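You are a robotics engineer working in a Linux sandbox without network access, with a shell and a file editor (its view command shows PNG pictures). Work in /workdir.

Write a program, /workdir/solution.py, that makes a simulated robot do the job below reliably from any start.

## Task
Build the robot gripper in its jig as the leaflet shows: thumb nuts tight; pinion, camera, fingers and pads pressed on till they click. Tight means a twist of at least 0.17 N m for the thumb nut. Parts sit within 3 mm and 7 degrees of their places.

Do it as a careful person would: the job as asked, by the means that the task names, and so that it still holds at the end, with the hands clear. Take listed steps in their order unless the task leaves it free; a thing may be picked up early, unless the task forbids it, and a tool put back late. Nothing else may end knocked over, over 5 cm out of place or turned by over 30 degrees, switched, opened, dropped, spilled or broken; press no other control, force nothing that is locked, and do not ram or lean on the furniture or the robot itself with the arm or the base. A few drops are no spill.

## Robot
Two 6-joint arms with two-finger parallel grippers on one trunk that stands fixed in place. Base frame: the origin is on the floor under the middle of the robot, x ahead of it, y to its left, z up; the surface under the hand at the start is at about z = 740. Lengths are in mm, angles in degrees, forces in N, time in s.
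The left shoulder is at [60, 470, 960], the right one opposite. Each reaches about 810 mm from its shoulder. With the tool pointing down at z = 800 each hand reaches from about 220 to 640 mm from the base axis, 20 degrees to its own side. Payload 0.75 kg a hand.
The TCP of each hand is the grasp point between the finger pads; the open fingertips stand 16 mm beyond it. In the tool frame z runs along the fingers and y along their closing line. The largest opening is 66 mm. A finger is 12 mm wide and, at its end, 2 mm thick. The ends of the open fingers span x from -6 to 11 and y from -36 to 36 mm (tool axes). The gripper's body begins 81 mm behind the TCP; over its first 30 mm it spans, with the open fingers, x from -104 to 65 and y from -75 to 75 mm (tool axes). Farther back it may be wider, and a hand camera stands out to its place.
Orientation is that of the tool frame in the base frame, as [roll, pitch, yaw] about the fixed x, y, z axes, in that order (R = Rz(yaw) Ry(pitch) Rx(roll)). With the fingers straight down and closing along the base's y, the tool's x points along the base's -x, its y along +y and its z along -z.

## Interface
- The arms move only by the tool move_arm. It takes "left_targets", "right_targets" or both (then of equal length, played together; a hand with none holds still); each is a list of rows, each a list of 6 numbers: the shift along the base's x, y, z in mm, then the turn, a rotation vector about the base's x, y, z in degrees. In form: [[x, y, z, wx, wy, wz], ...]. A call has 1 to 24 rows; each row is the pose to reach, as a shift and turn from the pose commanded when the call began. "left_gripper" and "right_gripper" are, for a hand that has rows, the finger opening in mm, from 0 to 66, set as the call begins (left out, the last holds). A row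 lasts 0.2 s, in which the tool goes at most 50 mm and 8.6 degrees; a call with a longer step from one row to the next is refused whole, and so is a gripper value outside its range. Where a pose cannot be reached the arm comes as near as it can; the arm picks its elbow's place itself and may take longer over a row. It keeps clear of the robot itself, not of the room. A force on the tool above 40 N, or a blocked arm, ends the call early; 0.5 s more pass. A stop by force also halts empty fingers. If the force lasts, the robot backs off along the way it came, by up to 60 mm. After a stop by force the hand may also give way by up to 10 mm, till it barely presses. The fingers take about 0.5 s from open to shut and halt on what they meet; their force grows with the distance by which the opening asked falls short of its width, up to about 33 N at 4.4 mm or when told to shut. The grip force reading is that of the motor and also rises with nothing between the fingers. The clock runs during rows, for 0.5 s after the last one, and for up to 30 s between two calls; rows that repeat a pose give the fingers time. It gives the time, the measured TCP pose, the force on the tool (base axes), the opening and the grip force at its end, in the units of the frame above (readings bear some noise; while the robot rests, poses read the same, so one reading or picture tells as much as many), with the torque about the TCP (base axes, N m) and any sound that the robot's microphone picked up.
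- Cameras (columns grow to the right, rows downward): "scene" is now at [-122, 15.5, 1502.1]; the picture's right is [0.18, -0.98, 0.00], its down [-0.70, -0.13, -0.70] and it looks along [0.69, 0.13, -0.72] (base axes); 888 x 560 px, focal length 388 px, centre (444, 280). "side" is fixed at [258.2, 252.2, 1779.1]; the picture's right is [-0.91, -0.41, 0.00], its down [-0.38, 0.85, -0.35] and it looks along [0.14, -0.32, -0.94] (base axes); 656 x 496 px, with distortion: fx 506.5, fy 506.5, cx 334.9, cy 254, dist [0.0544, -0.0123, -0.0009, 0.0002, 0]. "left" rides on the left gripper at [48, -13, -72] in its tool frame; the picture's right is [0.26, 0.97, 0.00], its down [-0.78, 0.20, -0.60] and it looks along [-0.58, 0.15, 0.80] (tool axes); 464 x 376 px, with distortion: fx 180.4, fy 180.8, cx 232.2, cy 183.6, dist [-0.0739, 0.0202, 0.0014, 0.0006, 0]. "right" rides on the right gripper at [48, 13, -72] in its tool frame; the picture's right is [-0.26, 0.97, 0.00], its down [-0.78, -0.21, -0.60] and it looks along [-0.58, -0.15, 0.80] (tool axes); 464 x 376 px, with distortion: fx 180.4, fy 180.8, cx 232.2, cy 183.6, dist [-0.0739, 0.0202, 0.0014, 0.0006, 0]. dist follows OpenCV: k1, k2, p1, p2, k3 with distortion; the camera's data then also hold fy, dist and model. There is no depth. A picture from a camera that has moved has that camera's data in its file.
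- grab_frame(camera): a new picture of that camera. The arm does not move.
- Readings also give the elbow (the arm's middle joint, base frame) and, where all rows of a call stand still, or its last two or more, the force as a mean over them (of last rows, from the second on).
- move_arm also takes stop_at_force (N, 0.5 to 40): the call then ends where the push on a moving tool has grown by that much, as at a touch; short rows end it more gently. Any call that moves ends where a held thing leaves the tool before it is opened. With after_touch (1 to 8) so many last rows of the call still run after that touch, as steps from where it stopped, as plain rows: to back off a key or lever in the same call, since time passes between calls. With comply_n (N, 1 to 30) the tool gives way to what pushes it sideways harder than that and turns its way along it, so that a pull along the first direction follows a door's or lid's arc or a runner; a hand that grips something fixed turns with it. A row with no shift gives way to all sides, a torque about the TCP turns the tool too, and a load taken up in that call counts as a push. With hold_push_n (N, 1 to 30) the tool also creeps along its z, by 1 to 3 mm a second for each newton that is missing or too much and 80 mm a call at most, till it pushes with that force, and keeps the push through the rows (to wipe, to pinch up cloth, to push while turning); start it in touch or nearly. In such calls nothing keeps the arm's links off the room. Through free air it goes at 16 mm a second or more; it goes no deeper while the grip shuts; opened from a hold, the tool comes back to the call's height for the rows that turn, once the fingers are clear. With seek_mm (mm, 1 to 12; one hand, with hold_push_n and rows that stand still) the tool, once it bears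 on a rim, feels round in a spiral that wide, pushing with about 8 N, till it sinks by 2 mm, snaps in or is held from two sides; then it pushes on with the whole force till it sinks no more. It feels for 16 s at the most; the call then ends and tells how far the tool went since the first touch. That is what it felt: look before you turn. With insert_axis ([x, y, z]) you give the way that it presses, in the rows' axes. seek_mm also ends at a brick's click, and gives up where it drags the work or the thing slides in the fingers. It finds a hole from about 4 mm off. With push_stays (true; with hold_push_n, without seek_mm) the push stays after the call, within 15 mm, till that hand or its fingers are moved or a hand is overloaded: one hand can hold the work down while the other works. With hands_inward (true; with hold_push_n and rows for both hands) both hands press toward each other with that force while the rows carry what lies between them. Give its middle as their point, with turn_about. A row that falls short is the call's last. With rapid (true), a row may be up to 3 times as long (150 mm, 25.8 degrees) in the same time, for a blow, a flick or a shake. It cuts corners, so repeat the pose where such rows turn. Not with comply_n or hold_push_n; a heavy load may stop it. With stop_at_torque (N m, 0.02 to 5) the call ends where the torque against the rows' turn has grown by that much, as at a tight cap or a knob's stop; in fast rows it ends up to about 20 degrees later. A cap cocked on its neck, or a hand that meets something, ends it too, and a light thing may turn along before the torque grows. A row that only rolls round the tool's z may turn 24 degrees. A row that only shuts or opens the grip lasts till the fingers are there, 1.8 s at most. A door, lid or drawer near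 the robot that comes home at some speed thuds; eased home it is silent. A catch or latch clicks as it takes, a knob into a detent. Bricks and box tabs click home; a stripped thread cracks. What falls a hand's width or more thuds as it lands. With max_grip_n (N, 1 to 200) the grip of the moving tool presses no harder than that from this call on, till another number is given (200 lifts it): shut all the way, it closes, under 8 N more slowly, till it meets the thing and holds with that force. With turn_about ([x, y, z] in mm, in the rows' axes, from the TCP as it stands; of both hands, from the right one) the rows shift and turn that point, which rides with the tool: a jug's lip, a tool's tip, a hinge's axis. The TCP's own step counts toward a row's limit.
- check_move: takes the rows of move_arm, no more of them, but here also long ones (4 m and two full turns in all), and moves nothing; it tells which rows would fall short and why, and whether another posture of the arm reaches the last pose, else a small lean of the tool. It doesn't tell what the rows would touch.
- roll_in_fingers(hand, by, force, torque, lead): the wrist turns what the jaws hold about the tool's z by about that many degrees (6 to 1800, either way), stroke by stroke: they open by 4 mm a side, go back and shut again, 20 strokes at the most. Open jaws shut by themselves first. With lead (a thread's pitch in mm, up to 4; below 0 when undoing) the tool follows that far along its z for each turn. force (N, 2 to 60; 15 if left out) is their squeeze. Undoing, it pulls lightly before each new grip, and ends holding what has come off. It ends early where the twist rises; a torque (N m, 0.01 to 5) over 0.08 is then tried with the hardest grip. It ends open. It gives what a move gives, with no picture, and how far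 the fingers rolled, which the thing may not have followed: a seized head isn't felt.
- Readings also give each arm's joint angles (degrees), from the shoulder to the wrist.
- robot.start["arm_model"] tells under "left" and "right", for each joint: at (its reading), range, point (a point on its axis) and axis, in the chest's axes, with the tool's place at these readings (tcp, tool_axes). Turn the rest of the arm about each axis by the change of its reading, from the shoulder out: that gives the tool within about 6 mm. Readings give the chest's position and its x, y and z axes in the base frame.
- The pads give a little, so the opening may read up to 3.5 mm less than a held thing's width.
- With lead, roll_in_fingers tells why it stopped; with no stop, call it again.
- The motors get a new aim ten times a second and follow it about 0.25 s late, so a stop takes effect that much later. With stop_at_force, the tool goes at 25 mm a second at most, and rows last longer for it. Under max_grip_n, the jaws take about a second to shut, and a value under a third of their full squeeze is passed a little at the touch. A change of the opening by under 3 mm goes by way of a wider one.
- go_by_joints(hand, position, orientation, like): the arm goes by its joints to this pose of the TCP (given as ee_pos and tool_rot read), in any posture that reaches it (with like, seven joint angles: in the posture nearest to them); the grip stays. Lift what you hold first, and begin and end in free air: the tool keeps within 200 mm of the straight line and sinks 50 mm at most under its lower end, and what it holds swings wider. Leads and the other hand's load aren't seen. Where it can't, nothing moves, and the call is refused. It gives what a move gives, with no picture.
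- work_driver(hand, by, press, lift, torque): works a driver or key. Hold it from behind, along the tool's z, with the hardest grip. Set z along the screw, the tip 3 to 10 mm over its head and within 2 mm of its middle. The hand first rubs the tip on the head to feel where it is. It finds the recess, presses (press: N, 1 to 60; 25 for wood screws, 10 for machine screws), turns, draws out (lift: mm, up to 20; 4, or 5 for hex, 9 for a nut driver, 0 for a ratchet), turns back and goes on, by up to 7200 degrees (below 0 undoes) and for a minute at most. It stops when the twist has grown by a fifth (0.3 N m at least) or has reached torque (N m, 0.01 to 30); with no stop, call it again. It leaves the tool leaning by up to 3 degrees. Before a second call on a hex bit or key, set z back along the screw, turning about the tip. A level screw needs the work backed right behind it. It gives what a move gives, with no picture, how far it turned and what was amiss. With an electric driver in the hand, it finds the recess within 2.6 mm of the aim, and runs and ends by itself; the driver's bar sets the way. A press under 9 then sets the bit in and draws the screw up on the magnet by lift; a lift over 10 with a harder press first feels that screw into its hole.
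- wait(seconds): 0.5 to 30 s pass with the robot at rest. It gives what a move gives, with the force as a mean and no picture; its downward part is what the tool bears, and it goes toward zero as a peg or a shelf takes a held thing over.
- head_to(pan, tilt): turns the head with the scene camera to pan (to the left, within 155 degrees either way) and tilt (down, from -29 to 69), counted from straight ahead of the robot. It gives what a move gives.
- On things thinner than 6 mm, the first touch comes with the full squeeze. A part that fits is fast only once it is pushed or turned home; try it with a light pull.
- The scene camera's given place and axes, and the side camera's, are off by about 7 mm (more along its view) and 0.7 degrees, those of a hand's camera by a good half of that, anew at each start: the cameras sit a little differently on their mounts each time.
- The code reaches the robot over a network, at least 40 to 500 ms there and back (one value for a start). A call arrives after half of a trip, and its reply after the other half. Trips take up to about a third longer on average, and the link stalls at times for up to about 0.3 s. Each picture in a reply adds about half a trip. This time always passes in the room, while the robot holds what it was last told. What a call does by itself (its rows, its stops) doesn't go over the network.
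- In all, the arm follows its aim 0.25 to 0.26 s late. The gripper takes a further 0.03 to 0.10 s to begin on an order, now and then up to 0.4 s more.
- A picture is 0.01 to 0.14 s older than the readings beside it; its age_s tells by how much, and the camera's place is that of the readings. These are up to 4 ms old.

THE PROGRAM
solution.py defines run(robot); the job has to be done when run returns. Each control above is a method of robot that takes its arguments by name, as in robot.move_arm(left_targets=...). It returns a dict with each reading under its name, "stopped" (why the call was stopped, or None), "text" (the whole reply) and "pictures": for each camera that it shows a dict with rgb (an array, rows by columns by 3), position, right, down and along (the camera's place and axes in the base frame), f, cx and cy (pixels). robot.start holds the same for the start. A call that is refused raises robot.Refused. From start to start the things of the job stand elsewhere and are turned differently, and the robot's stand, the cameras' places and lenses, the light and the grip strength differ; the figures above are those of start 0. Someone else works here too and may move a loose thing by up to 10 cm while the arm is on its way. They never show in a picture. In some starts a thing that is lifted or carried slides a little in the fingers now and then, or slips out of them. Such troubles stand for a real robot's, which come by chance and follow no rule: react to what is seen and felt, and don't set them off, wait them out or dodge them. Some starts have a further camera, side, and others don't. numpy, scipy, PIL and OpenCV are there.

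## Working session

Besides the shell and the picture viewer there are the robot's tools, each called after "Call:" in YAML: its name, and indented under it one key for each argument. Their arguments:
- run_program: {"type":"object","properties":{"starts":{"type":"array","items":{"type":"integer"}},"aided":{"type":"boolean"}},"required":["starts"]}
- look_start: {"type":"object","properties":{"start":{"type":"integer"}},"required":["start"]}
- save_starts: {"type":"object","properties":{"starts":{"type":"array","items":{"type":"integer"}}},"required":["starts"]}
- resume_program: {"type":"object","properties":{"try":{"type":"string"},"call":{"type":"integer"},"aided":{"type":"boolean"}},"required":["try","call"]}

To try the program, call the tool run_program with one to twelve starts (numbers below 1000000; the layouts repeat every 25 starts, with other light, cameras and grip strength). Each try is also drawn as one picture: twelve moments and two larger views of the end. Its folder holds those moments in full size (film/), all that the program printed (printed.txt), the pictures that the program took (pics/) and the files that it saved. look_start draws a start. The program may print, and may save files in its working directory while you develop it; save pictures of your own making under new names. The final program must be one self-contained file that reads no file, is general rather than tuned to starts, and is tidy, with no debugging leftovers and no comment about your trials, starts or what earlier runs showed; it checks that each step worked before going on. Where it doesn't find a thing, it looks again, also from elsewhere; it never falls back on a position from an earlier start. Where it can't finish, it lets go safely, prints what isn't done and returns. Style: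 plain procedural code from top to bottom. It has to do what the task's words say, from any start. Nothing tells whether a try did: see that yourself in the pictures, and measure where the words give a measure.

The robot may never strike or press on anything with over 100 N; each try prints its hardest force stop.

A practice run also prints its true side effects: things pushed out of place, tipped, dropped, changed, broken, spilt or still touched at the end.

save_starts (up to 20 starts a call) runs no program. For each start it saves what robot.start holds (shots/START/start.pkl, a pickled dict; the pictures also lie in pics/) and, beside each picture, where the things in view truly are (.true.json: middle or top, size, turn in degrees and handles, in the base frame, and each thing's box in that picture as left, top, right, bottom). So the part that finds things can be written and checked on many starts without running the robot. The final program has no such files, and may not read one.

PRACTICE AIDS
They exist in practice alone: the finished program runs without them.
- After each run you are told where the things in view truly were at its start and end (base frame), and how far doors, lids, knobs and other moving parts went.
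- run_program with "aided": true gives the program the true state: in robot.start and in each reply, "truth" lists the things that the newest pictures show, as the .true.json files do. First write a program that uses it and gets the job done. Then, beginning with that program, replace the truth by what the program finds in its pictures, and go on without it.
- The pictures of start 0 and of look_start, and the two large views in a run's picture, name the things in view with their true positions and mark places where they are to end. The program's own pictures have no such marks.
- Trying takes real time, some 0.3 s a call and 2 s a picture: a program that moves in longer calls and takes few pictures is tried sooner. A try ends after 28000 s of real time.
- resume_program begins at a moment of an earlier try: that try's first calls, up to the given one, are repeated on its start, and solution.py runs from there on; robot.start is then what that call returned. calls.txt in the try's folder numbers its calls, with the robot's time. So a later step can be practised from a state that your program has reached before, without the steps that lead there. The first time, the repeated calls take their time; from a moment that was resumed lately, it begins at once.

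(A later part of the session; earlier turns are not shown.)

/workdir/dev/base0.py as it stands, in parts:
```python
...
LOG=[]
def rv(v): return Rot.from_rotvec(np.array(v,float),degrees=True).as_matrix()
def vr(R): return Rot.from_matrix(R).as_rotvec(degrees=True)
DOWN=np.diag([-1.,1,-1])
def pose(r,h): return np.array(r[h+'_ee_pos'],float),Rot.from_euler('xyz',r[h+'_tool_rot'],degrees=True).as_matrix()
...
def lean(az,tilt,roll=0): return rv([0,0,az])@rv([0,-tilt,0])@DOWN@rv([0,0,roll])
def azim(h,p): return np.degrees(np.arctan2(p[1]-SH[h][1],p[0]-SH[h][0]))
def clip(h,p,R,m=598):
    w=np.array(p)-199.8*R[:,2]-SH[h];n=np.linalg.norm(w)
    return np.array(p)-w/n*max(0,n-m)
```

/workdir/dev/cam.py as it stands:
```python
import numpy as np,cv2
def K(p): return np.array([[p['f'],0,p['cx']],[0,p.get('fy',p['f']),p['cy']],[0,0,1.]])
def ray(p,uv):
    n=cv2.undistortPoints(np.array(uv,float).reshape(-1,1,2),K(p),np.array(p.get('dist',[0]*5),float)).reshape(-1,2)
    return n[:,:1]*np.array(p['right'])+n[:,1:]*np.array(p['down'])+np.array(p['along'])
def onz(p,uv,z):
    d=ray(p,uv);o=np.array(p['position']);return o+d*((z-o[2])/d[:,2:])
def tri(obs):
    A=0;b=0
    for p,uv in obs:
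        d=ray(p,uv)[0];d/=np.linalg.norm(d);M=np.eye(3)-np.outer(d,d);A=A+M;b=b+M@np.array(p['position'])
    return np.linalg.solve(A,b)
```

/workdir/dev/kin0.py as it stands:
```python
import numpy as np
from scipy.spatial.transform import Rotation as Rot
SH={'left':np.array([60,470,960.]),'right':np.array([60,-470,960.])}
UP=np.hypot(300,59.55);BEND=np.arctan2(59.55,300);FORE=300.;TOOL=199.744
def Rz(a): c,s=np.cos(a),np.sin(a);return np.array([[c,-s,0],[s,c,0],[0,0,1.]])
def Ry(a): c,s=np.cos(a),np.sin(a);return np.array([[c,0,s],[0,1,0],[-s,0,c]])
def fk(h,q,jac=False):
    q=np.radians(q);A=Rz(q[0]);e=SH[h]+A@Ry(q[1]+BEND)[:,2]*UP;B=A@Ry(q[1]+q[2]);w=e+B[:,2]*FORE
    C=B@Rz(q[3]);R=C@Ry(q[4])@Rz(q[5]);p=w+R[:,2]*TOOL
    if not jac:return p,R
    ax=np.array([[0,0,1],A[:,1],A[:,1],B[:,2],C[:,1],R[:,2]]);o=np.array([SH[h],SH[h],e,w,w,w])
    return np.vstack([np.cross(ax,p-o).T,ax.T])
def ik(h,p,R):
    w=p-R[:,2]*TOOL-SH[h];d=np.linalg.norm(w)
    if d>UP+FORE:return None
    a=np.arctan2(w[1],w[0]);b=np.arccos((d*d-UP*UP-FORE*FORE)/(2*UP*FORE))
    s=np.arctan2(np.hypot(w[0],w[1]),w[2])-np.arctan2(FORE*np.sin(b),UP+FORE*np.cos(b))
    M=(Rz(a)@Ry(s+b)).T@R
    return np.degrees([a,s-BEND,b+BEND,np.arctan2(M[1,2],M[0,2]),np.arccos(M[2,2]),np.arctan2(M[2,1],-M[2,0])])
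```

View /tmp/m.png

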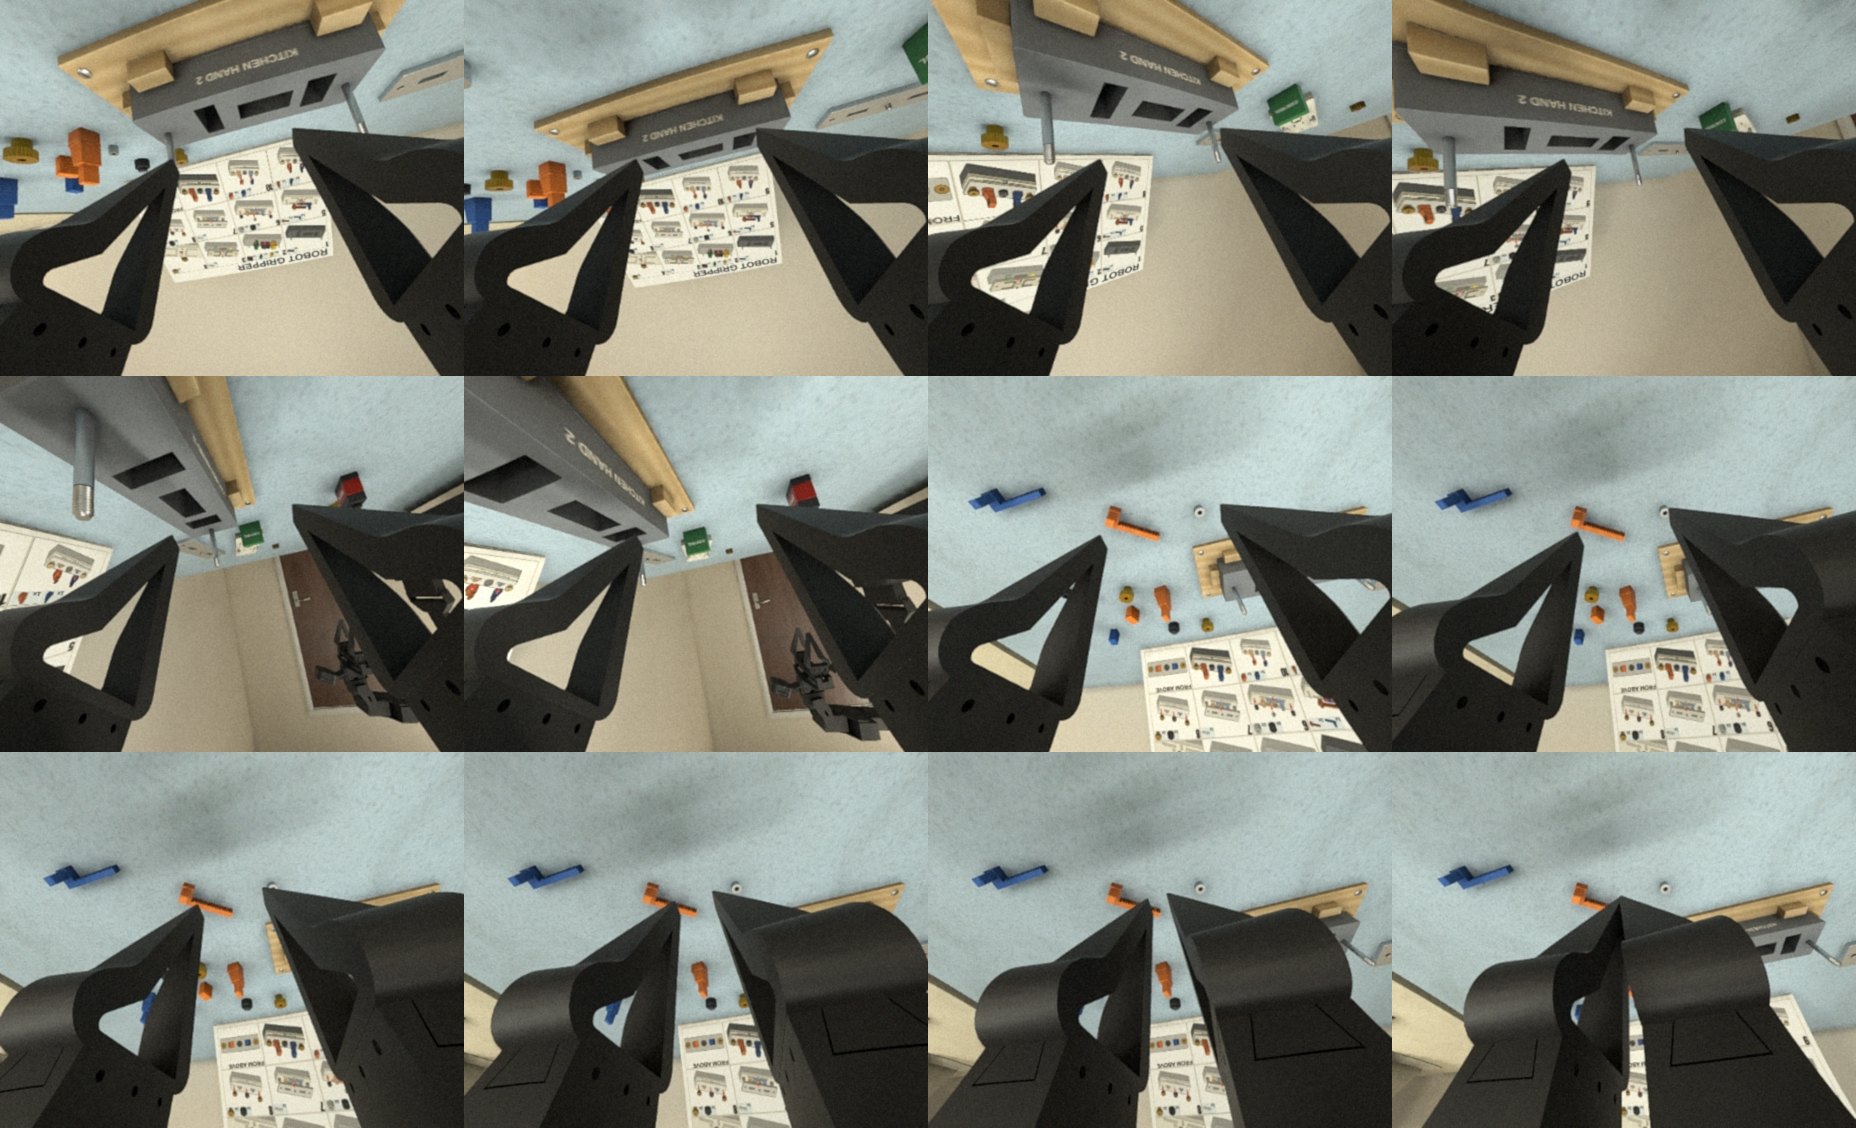

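```bash
cd /workdir; cat > dev/base1.py <<'E'
import numpy as np, cv2, pickle, time, os, sys
sys.path.insert(0,'/workdir/dev')
from kin0 import *
from base0 import rv,vr,DOWN,pose,lean,azim,clip
S={};LOG=[]
LF=open('log.txt','w')
def log(*a): print(*a,file=LF,flush=True)
np.set_printoptions(precision=2,suppress=True,linewidth=200)
def ikn(h,p,R,near):
    q=ik(h,np.array(p,float),R)
    if q is None:return None
    b=q.copy();b[3]-=180*np.sign(b[3]);b[5]-=180*np.sign(b[5]);b[4]*=-1
    return min((q,b),key=lambda x:np.abs(x-near).sum())
def init(robot):
    S['robot']=robot;S['r']=robot.start
    for h in('left','right'): S[h]=ik(h,*pose(robot.start,h))
    for s in range(25):
        if np.abs(np.array(pickle.load(open(f'/workdir/shots/{s}/start.pkl','rb'))['right_ee_pos'])-robot.start['right_ee_pos']).max()<1:return s
def movej(h,q,grip=None,hold=0,n=1,**kw):
    q0=S[h];n=int(max(n,np.ceil((np.abs(q-q0)*[2,1.6,1.3,1,1,1]).sum()/8)))
    if n+hold>24:
        movej(h,(q0+q)/2,grip);return movej(h,q,grip,hold,**kw)
    p0,R0=fk(h,q0);rows=[]
    for i in range(n+hold):
        p,R=fk(h,q0+(q-q0)*min(1,(i+1)/n));rows.append(np.r_[p-p0,vr(R@R0.T)].tolist())
    a={h+'_targets':rows}
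    if grip is not None:a[h+'_gripper']=grip
    r=S['robot'].move_arm(**a,**kw);S['r']=r;S[h]=q
    x,X=pose(r,h)
    log('move',h,p.round(1),'err',(x-p).round(1),vr(X@R.T).round(1),'F',r[h+'_force'],r[h+'_opening'],r[h+'_grasp_force'],r['stopped'],r['time_s'],[l for l in r['text'].split('\n') if not l.startswith(('left_','right_','chest','head','time')) and 'joints allow' not in l])
    return r
def move(h,p,R,grip=None,hold=0,**kw): return movej(h,ikn(h,p,R,np.zeros(6)),grip,hold,**kw)
def goto(h,p,R,grip=None,it=2):
    qt=ikn(h,p,R,np.zeros(6))
    for i in range(it):
        q=ikn(h,*pose(S['r'],h),S[h]);e=qt-q
        r=np.hypot(*(np.array(p)-SH[h])[:2])
        if i==0: qc=qt-np.array([0,(r-350)/250,.3,0,0,0])+np.sign(e)*[.15,.9,.5,0,0,0]
        else: qc=S[h]+e*[1,1,1,0,0,0]
        movej(h,qc,grip)
def snap(c,tag=''):
    r=S['robot'].grab_frame(camera=c)
    p=dict(r['pictures'][c]);p['tag']=tag;p['cam']=c
    p['r']={k:v for k,v in S['r'].items() if k!='pictures'};p['truth']=r.get('truth')
    p['cmd']=S.get(c)
    LOG.append(p);return p
def rec(h,tag):
    LOG.append({'tag':tag,'cam':h,'cmd':S[h],'r':{k:v for k,v in S['r'].items() if k not in('pictures','truth')},'wall':time.time()})
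def done():
    pickle.dump(LOG,open('log.pkl','wb'))
E
cd dev; python3 -c "
from cam import *
import pickle
L=pickle.load(open('../runs/003_start0/log.pkl','rb'));p=L[-2]
f=lambda u,v,z:onz(p,[(250+u/4-.375,170+v/4-.375)],z)[0].round(1)
print(f(1177,508,754),f(1279,568,750),f(1108,577,754),'cam',f(996,516,749),'sp',f(1207,634,746),f(1113,636,753))
"; cd ..
cat > solution.py <<'E'
import sys
sys.path.insert(0,'/workdir/dev')
from base1 import *
def show(h,name,c,yaw,gz,off):
    o='left' if h=='right' else 'right';sg=1 if h=='right' else -1
    c=np.array(c,float)
    def near(a): return (a-azim(h,c)+90)%180-90+azim(h,c)
    for a in (-100,-35,35,100):
        R=lean(azim(h,c)+a,0);goto(h,[c[0],c[1],830],R,66,1);snap(h,name+':table')
    R=lean(near(yaw),0)
    goto(h,[c[0],c[1],830],R,66 if 'deck' in name or 'slot' in name else 48,1);goto(h,[c[0],c[1],gz+15],R);snap(h,name+':pre');goto(h,[c[0],c[1],gz],R);snap(h,name+':at')
    movej(h,S[h],0,hold=4);snap(h,name+':shut');q=S[h]
    goto(h,[c[0],c[1],880],R,it=1);snap(h,name+':held')
    P=np.array([330,0,940.])
    move(h,P-[0,sg*150,0],lean(90*sg,90))
    for ot,ht,rolls in ((0,90,(0,45,90,135,-45,-90,-165)),(-25,105,(0,90)),(-50,120,(0,90))):
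        Ro=lean(90*sg,ot);big=55 if 'deck' in name or 'slot' in name else 22 if 'rack' in name else 0
        move(o,P-Ro@[45+big*.3,0,-5+big],Ro,66)
        for ro in rolls:
            if big>30 and abs(ro)!=90:continue
            Rh=lean(90*sg,ht,ro);move(h,P-Rh[:,2]*off,Rh);snap(o,name+':show')
    snap(h,name+':held')
    move(o,[300,sg*350,1000],DOWN)
    goto(h,[c[0],c[1],880],R,it=1);goto(h,[c[0],c[1],gz+15],R);goto(h,[c[0],c[1],gz],R);movej(h,S[h],66 if big>30 else 48,hold=3);goto(h,[c[0],c[1],880],R,it=1)
def noise():
    h='right';R=lean(20,25);p=np.array([500,-130,860.])
    goto(h,p,R)
    for tag,d,kw in (('zero',0,{}),('tiny',.02,{}),('small',.3,{}),('one',1.5,{}),('five',6,{}),('rows',1.5,{'n':5}),('hold',1.5,{'hold':4}),('stop',1.5,{'stop_at_force':30})):
        for i in range(14):
            move(h,p+[0,0,d*(i%2)],R,**kw);rec(h,tag)
def run(robot):
    s=init(robot)
    move('left',[300,350,1000],DOWN);move('right',[300,-350,1000],DOWN)
    T={}
    for t in robot.start['truth']:
        if t['name'] not in T or t['centre'][0]<T[t['name']]['centre'][0]:T[t['name']]=t
    J={'servo motor':('left',0,782,20),'motor controller':('left',90,778,20),'battery pack':('left',90,778,20),'guide deck':('left',0,757,12),'slotted cover':('left',0,756,12),'brass pinion':('left',0,758,14),
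       'orange rack bar':('right',0,758,12),'blue rack bar':('right',0,758,12),'steel roller':('right',0,758,14),'cover spacer':('right',0,759,14),'thumb nut':('right',0,766,14),'palm camera':('right',0,760,14),'orange finger':('right',0,785,20)}
    jobs={0:['battery pack','steel roller'],1:['palm camera','brass pinion'],3:['servo motor','cover spacer'],5:['thumb nut','motor controller'],7:['orange finger','guide deck'],21:['orange rack bar','blue rack bar'],15:['slotted cover'],17:['orange finger']}
    try:
        if s==2:noise()
        if s==0:show('right','orange pad',[612,-318,750],-120,772,18)
        for n in jobs.get(s,[]):
            h,dy,gz,off=J[n];show(h,n,T[n]['centre'],T[n]['yaw']+dy,gz,off)
    finally: done()
E
```

```text
[ 681.9 -365.7  754. ] [ 619.7 -420.8  750. ] [ 617.4 -298.7  754. ] cam [ 690.  -235.4  749. ] sp [ 566.8 -354.3  746. ] [ 564.2 -288.7  753. ]
```

```bash
cd /workdir; sed -i "s/\[612,-318,750\],-120,772/[611,-313,750],-60,772/" solution.py
```

```text
(no output)
```

Call:
run_program:
  starts: [0,1,2,3,5,7,21,15]
  aided: true

```text
start 0: the program ran to its end; ended at 511 s after 227 calls; force stops 3, the hardest at 40 N; side effects: none; picture: runs/006_start0/film.png
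truly, at the start (base frame, mm): servo motor middle [377.0, 68.0, 767.0], turned -83.0 degrees; motor controller middle [520.0, 135.0, 760.0], turned -89.0 degrees; battery pack middle [360.0, 146.0, 760.0], turned -128.0 degrees; guide deck middle [544.0, 254.0, 751.0], turned -102.0 degrees; slotted cover middle [648.0, 208.0, 748.0], turned -83.0 degrees; orange rack bar middle [442.0, -244.0, 757.0], turned -125.0 degrees; steel roller middle [619.0, -246.0, 745.0], turned -91.0 degrees; cover spacer middle [559.0, -368.0, 746.0], turned -110.0 degrees; blue rack bar middle [362.0, -370.0, 757.0], turned -91.0 degrees; steel roller middle [448.0, -162.0, 745.0], turned -55.0 degrees; cover spacer middle [532.0, -406.0, 746.0], turned -93.0 degrees; brass pinion middle [473.0, 346.0, 745.0], turned -97.0 degrees; thumb nut middle [687.0, -183.0, 751.0], turned -85.0 degrees; thumb nut middle [556.0, -302.0, 751.0], turned -81.0 degrees; palm camera middle [685.0, -251.0, 749.0], turned -121.0 degrees; orange finger middle [577.0, -246.0, 770.0], turned -80.0 degrees
truly, at the end (base frame, mm): servo motor middle [377.0, 68.0, 767.0], turned -83.0 degrees; motor controller middle [520.0, 135.0, 760.0], turned -89.0 degrees; battery pack middle [356.0, 146.0, 760.0], turned -116.0 degrees; guide deck middle [544.0, 254.0, 751.0], turned -102.0 degrees; slotted cover middle [648.0, 208.0, 748.0], turned -83.0 degrees; orange rack bar middle [442.0, -244.0, 757.0], turned -125.0 degrees; steel roller middle [619.0, -246.0, 745.0], turned -91.0 degrees; cover spacer middle [559.0, -368.0, 746.0], turned -110.0 degrees; blue rack bar middle [362.0, -370.0, 757.0], turned -91.0 degrees; steel roller middle [448.0, -162.0, 745.0], turned -55.0 degrees; cover spacer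 middle [532.0, -406.0, 746.0], turned -93.0 degrees; brass pinion middle [473.0, 346.0, 745.0], turned -97.0 degrees; thumb nut middle [687.0, -183.0, 751.0], turned -85.0 degrees; thumb nut middle [556.0, -302.0, 751.0], turned -81.0 degrees; palm camera middle [685.0, -251.0, 749.0], turned -121.0 degrees; orange finger middle [577.0, -246.0, 770.0], turned -80.0 degrees

start 1: the program crashed; ended at 184 s after 93 calls; force stops 2, the hardest at 51 N; side effects: none; picture: runs/006_start1/film.png
truly, at the start (base frame, mm): servo motor middle [459.0, 154.0, 767.0], turned -80.0 degrees; motor controller middle [384.0, 152.0, 760.0], turned -71.0 degrees; battery pack middle [309.0, 188.0, 760.0], turned -101.0 degrees; guide deck middle [527.0, 198.0, 751.0], turned -93.0 degrees; slotted cover middle [653.0, 160.0, 748.0], turned -69.0 degrees; orange rack bar middle [316.0, -152.0, 757.0], turned -106.0 degrees; steel roller middle [404.0, -128.0, 745.0], turned -89.0 degrees; cover spacer middle [477.0, -328.0, 746.0], turned -84.0 degrees; blue rack bar middle [324.0, -309.0, 757.0], turned -101.0 degrees; steel roller middle [422.0, -299.0, 745.0], turned -93.0 degrees; cover spacer middle [498.0, -275.0, 746.0], turned -98.0 degrees; brass pinion middle [563.0, 360.0, 745.0], turned -77.0 degrees; thumb nut middle [683.0, -184.0, 751.0], turned -116.0 degrees; thumb nut middle [712.0, -237.0, 751.0], turned -86.0 degrees; palm camera middle [557.0, -267.0, 749.0], turned -96.0 degrees; orange finger middle [600.0, -257.0, 770.0], turned -102.0 degrees
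truly, at the end (base frame, mm): servo motor middle [459.0, 154.0, 767.0], turned -80.0 degrees; motor controller middle [384.0, 152.0, 760.0], turned -71.0 degrees; battery pack middle [309.0, 188.0, 760.0], turned -101.0 degrees; guide deck middle [527.0, 198.0, 751.0], turned -93.0 degrees; slotted cover middle [653.0, 160.0, 748.0], turned -69.0 degrees; orange rack bar middle [316.0, -152.0, 757.0], turned -106.0 degrees; steel roller middle [404.0, -128.0, 745.0], turned -89.0 degrees; cover spacer middle [477.0, -328.0, 746.0], turned -84.0 degrees; blue rack bar middle [324.0, -309.0, 757.0], turned -101.0 degrees; steel roller middle [422.0, -299.0, 745.0], turned -93.0 degrees; cover spacer middle [498.0, -275.0, 746.0], turned -98.0 degrees; brass pinion middle [563.0, 360.0, 745.0], turned -77.0 degrees; thumb nut middle [683.0, -184.0, 751.0], turned -116.0 degrees; thumb nut middle [712.0, -237.0, 751.0], turned -86.0 degrees; palm camera middle [603.0, -376.0, 749.0], turned -112.0 degrees; orange finger middle [478.0, -237.0, 751.0], turned -54.0 degrees
Traceback (most recent call last):
  File "solution.py", line 44, in run
    h,dy,gz,off=J[n];show(h,n,T[n]['centre'],T[n]['yaw']+dy,gz,off)
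                     ~~~~^^^^^^^^^^^^^^^^^^^^^^^^^^^^^^^^^^^^^^^^^^
  File "solution.py", line 11, in show
    goto(h,[c[0],c[1],830],R,66 if 'deck' in name or 'slot' in name else 48,1);goto(h,[c[0],c[1],gz+15],R);snap(h,name+':pre');goto(h,[c[0],c[1],gz],R);snap(h,name+':at')
    ~~~~^^^^^^^^^^^^^^^^^^^^^^^^^^^^^^^^^^^^^^^^^^^^^^^^^^^^^^^^^^^^^^^^^^^^^^
  File "/workdir/dev/base1.py", line 36, in goto
    q=ikn(h,*pose(S['r'],h),S[h]);e=qt-q
                                    ~~^~
TypeError: unsupported operand type(s) for -: 'float' and 'NoneType'

start 2: the program ran to its end; ended at 135 s after 118 calls; force stops 0; side effects: none; picture: runs/006_start2/film.png
truly, at the start (base frame, mm): servo motor middle [414.0, 158.0, 767.0], turned -106.0 degrees; motor controller middle [397.0, 218.0, 760.0], turned -85.0 degrees; battery pack middle [346.0, 275.0, 760.0], turned -74.0 degrees; guide deck middle [522.0, 162.0, 751.0], turned -87.0 degrees; slotted cover middle [660.0, 248.0, 748.0], turned -108.0 degrees; orange rack bar middle [316.0, -204.0, 757.0], turned -62.0 degrees; steel roller middle [417.0, -122.0, 745.0], turned -59.0 degrees; cover spacer middle [634.0, -319.0, 746.0], turned -77.0 degrees; blue rack bar middle [453.0, -366.0, 757.0], turned -111.0 degrees; steel roller middle [453.0, -212.0, 745.0], turned -79.0 degrees; cover spacer middle [510.0, -418.0, 746.0], turned -115.0 degrees; brass pinion middle [562.0, 316.0, 745.0], turned -110.0 degrees; thumb nut middle [667.0, -127.0, 751.0], turned -58.0 degrees; thumb nut middle [557.0, -254.0, 751.0], turned -67.0 degrees; palm camera middle [619.0, -220.0, 749.0], turned -106.0 degrees; orange finger middle [579.0, -385.0, 770.0], turned -92.0 degrees
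truly, at the end (base frame, mm): servo motor middle [414.0, 158.0, 767.0], turned -106.0 degrees; motor controller middle [397.0, 218.0, 760.0], turned -85.0 degrees; battery pack middle [346.0, 275.0, 760.0], turned -74.0 degrees; guide deck middle [522.0, 162.0, 751.0], turned -87.0 degrees; slotted cover middle [660.0, 248.0, 748.0], turned -108.0 degrees; orange rack bar middle [316.0, -204.0, 757.0], turned -62.0 degrees; steel roller middle [417.0, -122.0, 745.0], turned -59.0 degrees; cover spacer middle [634.0, -319.0, 746.0], turned -77.0 degrees; blue rack bar middle [453.0, -366.0, 757.0], turned -111.0 degrees; steel roller middle [453.0, -212.0, 745.0], turned -79.0 degrees; cover spacer middle [510.0, -418.0, 746.0], turned -115.0 degrees; brass pinion middle [562.0, 316.0, 745.0], turned -110.0 degrees; thumb nut middle [667.0, -127.0, 751.0], turned -58.0 degrees; thumb nut middle [557.0, -254.0, 751.0], turned -67.0 degrees; palm camera middle [619.0, -220.0, 749.0], turned -106.0 degrees; orange finger middle [579.0, -385.0, 770.0], turned -92.0 degrees

start 3: the program crashed; ended at 254 s after 137 calls; force stops 9, the hardest at 53 N; side effects: none; picture: runs/006_start3/film.png
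truly, at the start (base frame, mm): servo motor middle [456.0, 165.0, 767.0], turned -108.0 degrees; motor controller middle [414.0, 297.0, 760.0], turned -72.0 degrees; battery pack middle [364.0, 380.0, 760.0], turned -89.0 degrees; guide deck middle [529.0, 329.0, 751.0], turned -79.0 degrees; slotted cover middle [637.0, 340.0, 748.0], turned -101.0 degrees; orange rack bar middle [393.0, -81.0, 757.0], turned -79.0 degrees; steel roller middle [466.0, -57.0, 745.0], turned -83.0 degrees; cover spacer middle [403.0, -252.0, 746.0], turned -50.0 degrees; blue rack bar middle [464.0, -223.0, 757.0], turned -86.0 degrees; steel roller middle [504.0, -155.0, 745.0], turned -77.0 degrees; cover spacer middle [516.0, -344.0, 746.0], turned -58.0 degrees; brass pinion middle [541.0, 471.0, 745.0], turned -97.0 degrees; thumb nut middle [604.0, -151.0, 751.0], turned -69.0 degrees; thumb nut middle [556.0, -211.0, 751.0], turned -91.0 degrees; palm camera middle [668.0, -85.0, 749.0], turned -94.0 degrees; orange finger middle [608.0, -279.0, 770.0], turned -87.0 degrees
truly, at the end (base frame, mm): servo motor middle [456.0, 165.0, 767.0], turned -108.0 degrees; motor controller middle [414.0, 297.0, 760.0], turned -72.0 degrees; battery pack middle [364.0, 380.0, 760.0], turned -89.0 degrees; guide deck middle [529.0, 329.0, 751.0], turned -79.0 degrees; slotted cover middle [637.0, 340.0, 748.0], turned -101.0 degrees; orange rack bar middle [393.0, -81.0, 757.0], turned -79.0 degrees; steel roller middle [466.0, -57.0, 745.0], turned -83.0 degrees; cover spacer middle [403.0, -252.0, 746.0], turned -50.0 degrees; blue rack bar middle [464.0, -223.0, 757.0], turned -86.0 degrees; steel roller middle [504.0, -155.0, 745.0], turned -77.0 degrees; cover spacer middle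 [516.0, -344.0, 746.0], turned -58.0 degrees; brass pinion middle [541.0, 471.0, 745.0], turned -97.0 degrees; thumb nut middle [604.0, -151.0, 751.0], turned -69.0 degrees; thumb nut middle [556.0, -211.0, 751.0], turned -91.0 degrees; palm camera middle [668.0, -85.0, 749.0], turned -94.0 degrees; orange finger middle [608.0, -279.0, 770.0], turned -87.0 degrees
Traceback (most recent call last):
  File "solution.py", line 44, in run
    h,dy,gz,off=J[n];show(h,n,T[n]['centre'],T[n]['yaw']+dy,gz,off)
                     ~~~~^^^^^^^^^^^^^^^^^^^^^^^^^^^^^^^^^^^^^^^^^^
  File "solution.py", line 24, in show
    goto(h,[c[0],c[1],880],R,it=1);goto(h,[c[0],c[1],gz+15],R);goto(h,[c[0],c[1],gz],R);movej(h,S[h],66 if big>30 else 48,hold=3);goto(h,[c[0],c[1],880],R,it=1)
                                   ~~~~^^^^^^^^^^^^^^^^^^^^^^^
  File "/workdir/dev/base1.py", line 36, in goto
    q=ikn(h,*pose(S['r'],h),S[h]);e=qt-q
                                    ~~^~
TypeError: unsupported operand type(s) for -: 'float' and 'NoneType'

start 5: the program ran to its end; ended at 260 s after 151 calls; force stops 3, the hardest at 40 N; side effects: none; picture: runs/006_start5/film.png
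truly, at the start (base frame, mm): servo motor middle [403.0, 216.0, 767.0], turned -92.0 degrees; motor controller middle [346.0, 225.0, 760.0], turned -86.0 degrees; battery pack middle [357.0, 379.0, 760.0], turned -54.0 degrees; guide deck middle [532.0, 265.0, 751.0], turned -79.0 degrees; slotted cover middle [658.0, 312.0, 748.0], turned -92.0 degrees; orange rack bar middle [399.0, -111.0, 757.0], turned -91.0 degrees; steel roller middle [480.0, -156.0, 745.0], turned -87.0 degrees; cover spacer middle [470.0, -187.0, 746.0], turned -103.0 degrees; blue rack bar middle [335.0, -148.0, 757.0], turned -100.0 degrees; steel roller middle [528.0, -157.0, 745.0], turned -98.0 degrees; cover spacer middle [544.0, -311.0, 746.0], turned -95.0 degrees; brass pinion middle [563.0, 426.0, 745.0], turned -59.0 degrees; thumb nut middle [467.0, -62.0, 751.0], turned -93.0 degrees; thumb nut middle [609.0, -121.0, 751.0], turned -93.0 degrees; palm camera middle [658.0, -142.0, 749.0], turned -113.0 degrees; orange finger middle [571.0, -200.0, 770.0], turned -95.0 degrees
truly, at the end (base frame, mm): servo motor middle [403.0, 216.0, 767.0], turned -92.0 degrees; motor controller middle [346.0, 225.0, 760.0], turned -86.0 degrees; battery pack middle [357.0, 379.0, 760.0], turned -54.0 degrees; guide deck middle [532.0, 265.0, 751.0], turned -79.0 degrees; slotted cover middle [658.0, 312.0, 748.0], turned -92.0 degrees; orange rack bar middle [417.0, -104.0, 757.0], turned -149.0 degrees; steel roller middle [480.0, -156.0, 745.0], turned -87.0 degrees; cover spacer middle [470.0, -187.0, 746.0], turned -103.0 degrees; blue rack bar middle [335.0, -148.0, 757.0], turned -100.0 degrees; steel roller middle [528.0, -157.0, 745.0], turned -98.0 degrees; cover spacer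 middle [544.0, -311.0, 746.0], turned -95.0 degrees; brass pinion middle [563.0, 426.0, 745.0], turned -59.0 degrees; thumb nut middle [467.0, -62.0, 751.0], turned -93.0 degrees; thumb nut middle [609.0, -121.0, 751.0], turned -93.0 degrees; palm camera middle [658.0, -142.0, 749.0], turned -113.0 degrees; orange finger middle [571.0, -200.0, 770.0], turned -95.0 degrees

start 7: the program crashed; ended at 264 s after 127 calls; force stops 8, the hardest at 47 N; side effects: none; picture: runs/006_start7/film.png
truly, at the start (base frame, mm): servo motor middle [398.0, 206.0, 767.0], turned -92.0 degrees; motor controller middle [449.0, 206.0, 760.0], turned -81.0 degrees; battery pack middle [328.0, 325.0, 760.0], turned -103.0 degrees; guide deck middle [521.0, 271.0, 751.0], turned -86.0 degrees; slotted cover middle [633.0, 348.0, 748.0], turned -87.0 degrees; orange rack bar middle [385.0, -180.0, 757.0], turned -67.0 degrees; steel roller middle [405.0, -20.0, 745.0], turned -58.0 degrees; cover spacer middle [383.0, -261.0, 746.0], turned -50.0 degrees; blue rack bar middle [435.0, -323.0, 757.0], turned -95.0 degrees; steel roller middle [431.0, -129.0, 745.0], turned -83.0 degrees; cover spacer middle [605.0, -357.0, 746.0], turned -67.0 degrees; brass pinion middle [388.0, 379.0, 745.0], turned -94.0 degrees; thumb nut middle [611.0, -107.0, 751.0], turned -73.0 degrees; thumb nut middle [559.0, -194.0, 751.0], turned -86.0 degrees; palm camera middle [622.0, -154.0, 749.0], turned -99.0 degrees; orange finger middle [480.0, -209.0, 770.0], turned -82.0 degrees
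truly, at the end (base frame, mm): servo motor middle [398.0, 206.0, 767.0], turned -92.0 degrees; motor controller middle [449.0, 206.0, 760.0], turned -81.0 degrees; battery pack middle [328.0, 325.0, 760.0], turned -103.0 degrees; guide deck middle [521.0, 271.0, 751.0], turned -86.0 degrees; slotted cover middle [633.0, 348.0, 748.0], turned -87.0 degrees; orange rack bar middle [291.0, -181.0, 757.0], turned -50.0 degrees; steel roller middle [405.0, -20.0, 745.0], turned -58.0 degrees; cover spacer middle [344.0, -284.0, 746.0], turned -110.0 degrees; blue rack bar middle [435.0, -323.0, 757.0], turned -95.0 degrees; steel roller middle [431.0, -129.0, 745.0], turned -83.0 degrees; cover spacer middle [605.0, -357.0, 746.0], turned -67.0 degrees; brass pinion middle [388.0, 379.0, 745.0], turned -94.0 degrees; thumb nut middle [611.0, -107.0, 751.0], turned -73.0 degrees; thumb nut middle [529.0, -214.0, 752.0], turned -1.0 degrees; palm camera middle [622.0, -154.0, 749.0], turned -99.0 degrees; orange finger middle [384.0, -289.0, 751.0], turned 106.0 degrees
Traceback (most recent call last):
  File "solution.py", line 44, in run
    h,dy,gz,off=J[n];show(h,n,T[n]['centre'],T[n]['yaw']+dy,gz,off)
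                     ~~~~^^^^^^^^^^^^^^^^^^^^^^^^^^^^^^^^^^^^^^^^^^
  File "solution.py", line 24, in show
    goto(h,[c[0],c[1],880],R,it=1);goto(h,[c[0],c[1],gz+15],R);goto(h,[c[0],c[1],gz],R);movej(h,S[h],66 if big>30 else 48,hold=3);goto(h,[c[0],c[1],880],R,it=1)
    ~~~~^^^^^^^^^^^^^^^^^^^^^^^^^^
  File "/workdir/dev/base1.py", line 36, in goto
    q=ikn(h,*pose(S['r'],h),S[h]);e=qt-q
                                    ~~^~
TypeError: unsupported operand type(s) for -: 'float' and 'NoneType'

start 21: the program ran to its end; ended at 340 s after 160 calls; force stops 9, the hardest at 80 N; side effects: gr housing was pushed out of place; picture: runs/006_start21/film.png
truly, at the start (base frame, mm): servo motor middle [459.0, 253.0, 767.0], turned -104.0 degrees; motor controller middle [343.0, 303.0, 760.0], turned -117.0 degrees; battery pack middle [402.0, 399.0, 760.0], turned -77.0 degrees; guide deck middle [538.0, 306.0, 751.0], turned -95.0 degrees; slotted cover middle [647.0, 322.0, 748.0], turned -108.0 degrees; orange rack bar middle [355.0, -108.0, 757.0], turned -83.0 degrees; steel roller middle [635.0, -170.0, 745.0], turned -66.0 degrees; cover spacer middle [475.0, -221.0, 746.0], turned -85.0 degrees; blue rack bar middle [352.0, -273.0, 757.0], turned -63.0 degrees; steel roller middle [527.0, -159.0, 745.0], turned -64.0 degrees; cover spacer middle [468.0, -183.0, 746.0], turned -58.0 degrees; brass pinion middle [505.0, 494.0, 745.0], turned -60.0 degrees; thumb nut middle [582.0, -142.0, 751.0], turned -58.0 degrees; thumb nut middle [573.0, -208.0, 751.0], turned -111.0 degrees; palm camera middle [650.0, -67.0, 749.0], turned -102.0 degrees; orange finger middle [565.0, -267.0, 770.0], turned -97.0 degrees
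truly, at the end (base frame, mm): servo motor middle [459.0, 253.0, 767.0], turned -104.0 degrees; motor controller middle [343.0, 303.0, 760.0], turned -117.0 degrees; battery pack middle [402.0, 399.0, 760.0], turned -77.0 degrees; guide deck middle [538.0, 306.0, 751.0], turned -95.0 degrees; slotted cover middle [647.0, 322.0, 748.0], turned -108.0 degrees; orange rack bar middle [308.0, -177.0, 757.0], turned -104.0 degrees; steel roller middle [635.0, -170.0, 745.0], turned -66.0 degrees; cover spacer middle [475.0, -221.0, 746.0], turned -85.0 degrees; blue rack bar middle [309.0, -312.0, 757.0], turned -5.0 degrees; steel roller middle [528.0, -162.0, 745.0], turned -67.0 degrees; cover spacer middle [468.0, -183.0, 746.0], turned -58.0 degrees; brass pinion middle [505.0, 494.0, 745.0], turned -60.0 degrees; thumb nut middle [582.0, -142.0, 751.0], turned -58.0 degrees; thumb nut middle [573.0, -208.0, 751.0], turned -111.0 degrees; palm camera middle [650.0, -67.0, 749.0], turned -102.0 degrees; orange finger middle [565.0, -267.0, 770.0], turned -97.0 degrees

start 15: the program crashed; ended at 10 s after 3 calls; force stops 0; side effects: none; picture: runs/006_start15/film.png
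truly, at the start (base frame, mm): servo motor middle [340.0, 93.0, 767.0], turned -122.0 degrees; motor controller middle [404.0, 207.0, 760.0], turned -72.0 degrees; battery pack middle [337.0, 263.0, 760.0], turned -115.0 degrees; guide deck middle [537.0, 335.0, 751.0], turned -96.0 degrees; slotted cover middle [636.0, 258.0, 748.0], turned -89.0 degrees; orange rack bar middle [371.0, -132.0, 757.0], turned -58.0 degrees; steel roller middle [486.0, -164.0, 745.0], turned -101.0 degrees; cover spacer middle [615.0, -261.0, 746.0], turned -119.0 degrees; blue rack bar middle [405.0, -261.0, 757.0], turned -122.0 degrees; steel roller middle [572.0, -240.0, 745.0], turned -63.0 degrees; cover spacer middle [619.0, -210.0, 746.0], turned -124.0 degrees; brass pinion middle [370.0, 455.0, 745.0], turned -114.0 degrees; thumb nut middle [456.0, -59.0, 751.0], turned -82.0 degrees; thumb nut middle [572.0, -172.0, 751.0], turned -77.0 degrees; palm camera middle [649.0, -119.0, 749.0], turned -92.0 degrees; orange finger middle [620.0, -169.0, 770.0], turned -80.0 degrees
truly, at the end (base frame, mm): servo motor middle [340.0, 93.0, 767.0], turned -122.0 degrees; motor controller middle [404.0, 207.0, 760.0], turned -72.0 degrees; battery pack middle [337.0, 263.0, 760.0], turned -115.0 degrees; guide deck middle [537.0, 335.0, 751.0], turned -96.0 degrees; slotted cover middle [636.0, 258.0, 748.0], turned -89.0 degrees; orange rack bar middle [371.0, -132.0, 757.0], turned -58.0 degrees; steel roller middle [486.0, -164.0, 745.0], turned -101.0 degrees; cover spacer middle [615.0, -261.0, 746.0], turned -119.0 degrees; blue rack bar middle [405.0, -261.0, 757.0], turned -122.0 degrees; steel roller middle [572.0, -240.0, 745.0], turned -63.0 degrees; cover spacer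 middle [619.0, -210.0, 746.0], turned -124.0 degrees; brass pinion middle [370.0, 455.0, 745.0], turned -114.0 degrees; thumb nut middle [456.0, -59.0, 751.0], turned -82.0 degrees; thumb nut middle [572.0, -172.0, 751.0], turned -77.0 degrees; palm camera middle [649.0, -119.0, 749.0], turned -92.0 degrees; orange finger middle [620.0, -169.0, 770.0], turned -80.0 degrees
Traceback (most recent call last):
  File "solution.py", line 44, in run
    h,dy,gz,off=J[n];show(h,n,T[n]['centre'],T[n]['yaw']+dy,gz,off)
                     ~~~~^^^^^^^^^^^^^^^^^^^^^^^^^^^^^^^^^^^^^^^^^^
  File "solution.py", line 9, in show
    R=lean(azim(h,c)+a,0);goto(h,[c[0],c[1],830],R,66,1);snap(h,name+':table')
                          ~~~~^^^^^^^^^^^^^^^^^^^^^^^^^^
  File "/workdir/dev/base1.py", line 36, in goto
    q=ikn(h,*pose(S['r'],h),S[h]);e=qt-q
                                    ~~^~
TypeError: unsupported operand type(s) for -: 'NoneType' and 'float'
```

```bash
cd /workdir; for s in 0 1 3 5 7 21; do echo == $s; grep -n -v '\[\]$' runs/006_start$s/log.txt | head -2 | cut -c1-520; done; cat > /tmp/a.py <<'E'
import pickle,numpy as np,cv2,sys
sys.path.insert(0,'dev')
from kin0 import *
from base0 import pose,vr
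np.set_printoptions(precision=2,suppress=True,linewidth=200)
L=pickle.load(open(f'runs/006_start2/log.pkl','rb'));h='right'
for t in dict.fromkeys(l['tag'] for l in L):
    Q=np.array([ik(h,*pose(l['r'],h)) for l in L if l['tag']==t]);P=np.array([pose(l['r'],h)[0] for l in L if l['tag']==t]);C=np.array([l['cmd'] for l in L if l['tag']==t])
    print(t,(Q-C)[2:].std(0),P[2:].std(0),P.mean(0))
print(Q[0])
E
python3 /tmp/a.py
```

```text
== 0
5:move right [ 662.1 -237.  1128. ] err [-4.6  1.5 -9.3] [0.  3.1 0.7] F [-9.3, -2.0, 0.8] 65.9 0.1 None 19.4 ["right hand out of reach, approached as far as the arm can: row 16 (row 16: the arm can't take that pose from this posture; short by 6.0 mm and 2.0 degrees)"]
6:move right [ 720.6 -249.5 1206.1] err [-61.   13.9 -84.9] [11.6 47.9  7.2] F [-9.6, -1.7, 0.7] 65.9 0.0 None 20.2 ["right hand out of reach, approached as far as the arm can: row 1 (row 1: the arm can't take that pose from this posture; short by 5.0 mm and 2.0 degrees)"]
== 1
6:move right [ 684.5 -202.5 1156.7] err [-62.1 -14.4 -68.6] [ 9.1 40.8  1.1] F [-11.8, -3.1, 0.3] 66.0 0.0 None 17.9 ["right hand out of reach, approached as far as the arm can: row 2 (row 2: the arm can't take that pose from this posture; short by 8.0 mm and 3.0 degrees)"]
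9:move right [ 561.1 -266.9  832.5] err [ 45.6  26.4 -19.5] [33.2 -8.9 10.9] F [15.1, 4.4, 6.9] 64.9 0.1 None 28.0 ['right hand out of reach, approached as far as the arm can: row 9 (row 9: joint 6 at its end (1 is at the shoulder); short by 6.0 mm and 3.0 degrees)']
== 3
7:move left [458.5 164.8 842.2] err [ 141.  -110.5   93.5] [-60.8 -25.4  50.6] F [8.5, -9.1, -4.1] 66.0 0.1 None 27.2 ["left hand out of reach, approached as far as the arm can: row 1 (row 1: the arm can't take that pose from this posture; short by 12.0 mm and 5.0 degrees)"]
8:move left [456.9 162.7 842.2] err [ 142.3 -107.9   92.2] [-32.4 -53.4 -10.9] F [5.9, -5.0, -4.1] 66.0 0.2 None 28.7 ["left hand out of reach, approached as far as the arm can: row 1 (row 1: the arm can't take that pose from this posture; short by 1.0 mm and 7.0 degrees)"]
== 5
5:move right [ 586.   -89.4 1132.9] err [-1.  -5.3 -7.2] [-1.2  2.8  0.5] F [-8.9, -3.8, 0.3] 66.0 0.1 None 20.5 ["right hand out of reach, approached as far as the arm can: row 17 (row 17: the arm can't take that pose from this posture; short by 6.0 mm and 2.0 degrees)"]
6:move right [ 589.8  -16.6 1211.7] err [ -4.5 -75.6 -85.2] [-4.5 49.9  0.8] F [-10.4, -3.8, 1.7] 66.0 0.1 None 21.4 ["right hand out of reach, approached as far as the arm can: row 1 (row 1: the arm can't take that pose from this posture; short by 7.0 mm and 2.0 degrees)"]
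== 7
6:move right [ 619.8 -138.3 1111.6] err [-45.5 -41.2 -53. ] [ 4.8 34.4 -3.7] F [-8.4, -3.0, 0.8] 65.9 0.1 None 20.9 ["right hand out of reach, approached as far as the arm can: row 3 (row 3: the arm can't take that pose from this posture; short by 6.0 mm and 2.0 degrees)"]
9:move right [ 484. -208.  831.] err [ 33.2   9.7 -22.4] [26.9 -2.2  9.3] F [1.7, 1.2, 3.1] 65.9 0.1 None 31.6 ['right hand out of reach, approached as far as the arm can: row 10 (row 10: joint 6 at its end (1 is at the shoulder); short by 12.0 mm and 6.0 degrees)']
== 21
12:move right [465.5  27.6 928.8] err [-3.  -5.4 -9.7] [-2.4  0.5  0.2] F [-4.7, -7.3, 2.5] 65.9 0.0 None 44.8 ["right hand out of reach, approached as far as the arm can: row 15 (row 15: the arm can't take that pose from this posture; short by 3.0 mm and 1.0 degrees)"]
13:move right [ 465.9   30.7 1126.2] err [  -3.4   -7.4 -205.9] [-81.3 -11.7   1.3] F [-3.8, -7.3, 1.6] 65.9 0.0 None 45.7 ["right hand out of reach, approached as far as the arm can: row 1 (row 1: the arm can't take that pose from this posture; short by 11.0 mm and 5.0 degrees)"]
zero [0.01 0.03 0.04 0.06 0.03 0.06] [0.12 0.13 0.32] [ 498.59 -130.89  855.48]
tiny [0.01 0.01 0.03 0.04 0.04 0.04] [0.   0.09 0.09] [ 498.2  -131.49  854.81]
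small [0.02 0.02 0.13 0.04 0.1  0.08] [0.31 0.36 0.59] [ 497.64 -132.25  853.69]
one [0.01 0.07 0.05 0.05 0.11 0.05] [0.08 0.09 0.26] [ 496.16 -133.29  852.56]
five [0.02 0.27 0.17 0.14 0.24 0.16] [0.49 0.48 0.66] [ 496.24 -133.47  853.99]
rows [0.01 0.07 0.06 0.04 0.12 0.08] [0.07 0.09 0.14] [ 496.86 -132.94  855.09]
hold [0.01 0.07 0.04 0.04 0.11 0.04] [0.11 0.05 0.13] [ 496.95 -132.85  855.5 ]
stop [0.01 0.07 0.06 0.05 0.11 0.09] [0.12 0.1  0.15] [ 497.05 -133.02  855.58]
[ 40.51  32.24  86.56 -12.83  38.66  28.87]
```

View /workdir/runs/006_start0/film.png

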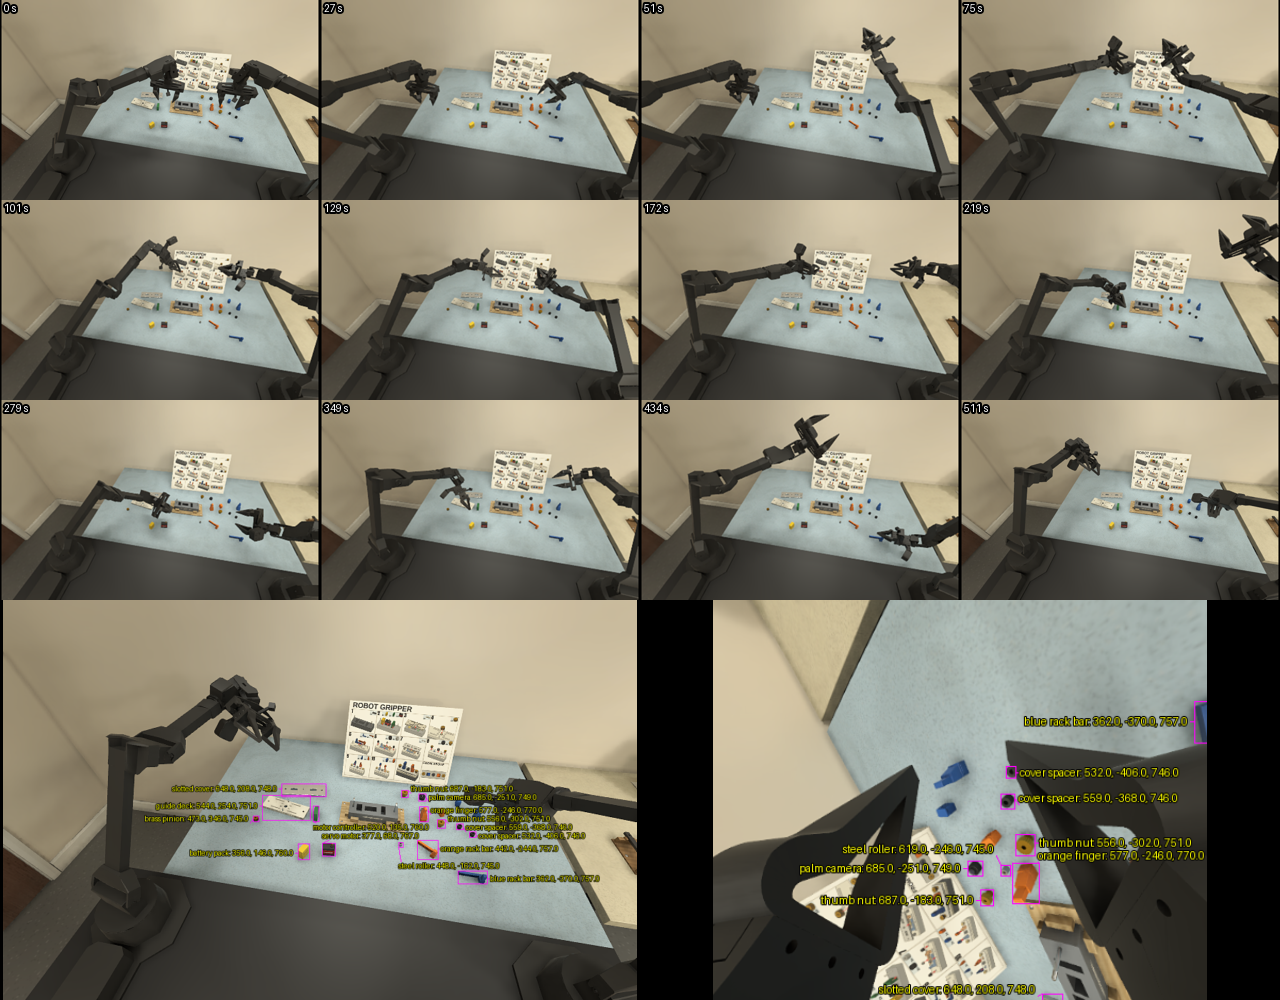

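```bash
cd /workdir; python3 - <<'E'
s=open('dev/base1.py').read()
s=s.replace("return min((q,b),key=lambda x:np.abs(x-near).sum())","return min((q,b),key=lambda x:abs(x[3]-near[3]))")
s=s.replace("    return r\ndef move(h","    assert 'reach' not in r['text'] and not r['stopped'],r['stopped']\n    return r\ndef move(h")
s+='''
def gbj(h,p,R):
    q=ikn(h,p,R,np.zeros(6));j=np.insert(q*([1]*6 if h=='right' else [-1,1,1,-1,1,-1]),2,0)
    S['r']=S['robot'].go_by_joints(hand=h,position=list(map(float,p)),orientation=Rot.from_matrix(R).as_euler('xyz',degrees=True).tolist(),like=j.tolist());S[h]=q
    log('gbj',h,j,S['r'][h+'_joint angles'],S['r']['time_s'])
'''
open('dev/base1.py','w').write(s)
s=open('solution.py').read()
s=s.replace("    move(h,P-[0,sg*150,0],lean(90*sg,90))","    move(h,P-[0,sg*170,-30],lean(90*sg,0));gbj(h,P-[0,sg*100,0],lean(90*sg,89))")
s=s.replace("    goto(h,[c[0],c[1],880],R,it=1);goto(h,[c[0],c[1],gz+15]","    gbj(h,P-[0,sg*170,-30],lean(90*sg,0));goto(h,[c[0],c[1],880],R,it=1);goto(h,[c[0],c[1],gz+15]")
s=s.replace("lean(90*sg,","lean(60*sg,").replace("P-[0,sg*100,0]","P-[50,sg*87,0]")
s=s.replace("R=lean(azim(h,c)+a,0);goto(h,[c[0],c[1],830],R,66,1)","R=lean(azim(h,c)+a,0);goto(h,clip(h,[c[0],c[1],835],R,585),R,66,1)")
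s=s.replace("    R=lean(near(yaw),0)\n","    R=lean(near(yaw),0)\n    if 'slot' in name:return\n")
a=s.index("    for tag,d,kw");b=s.index("def run")
s=s[:a]+'''    for d in (.02,.1,.3,1,3):
        for i in range(12):
            move(h,p,R@rv([0,0,d*(i%2)]));rec(h,'rot%g'%d)
    q=S[h]
    for d in (.1,.5):
        for i in range(12):
            movej(h,q+[0,d*(i%2),0,0,0,0]);rec(h,'sh%g'%d)
    for i in range(12):
        movej(h,q+[0,.5*(i%2),0,0,0,0],hold=2);rec(h,'shhold')
    for i in range(12):
        movej(h,q+[0,.5*(i%2),0,0,0,0],n=6);rec(h,'shrows')
    for i in range(12):
        move(h,p+[0,0,40*(i%2)],R);rec(h,'big%d'%(i%2))
'''+s[b:]
s=s.replace("15:['slotted cover'],17:['orange finger']","2:['slotted cover']")
open('solution.py','w').write(s)
E
```

```text
(no output)
```

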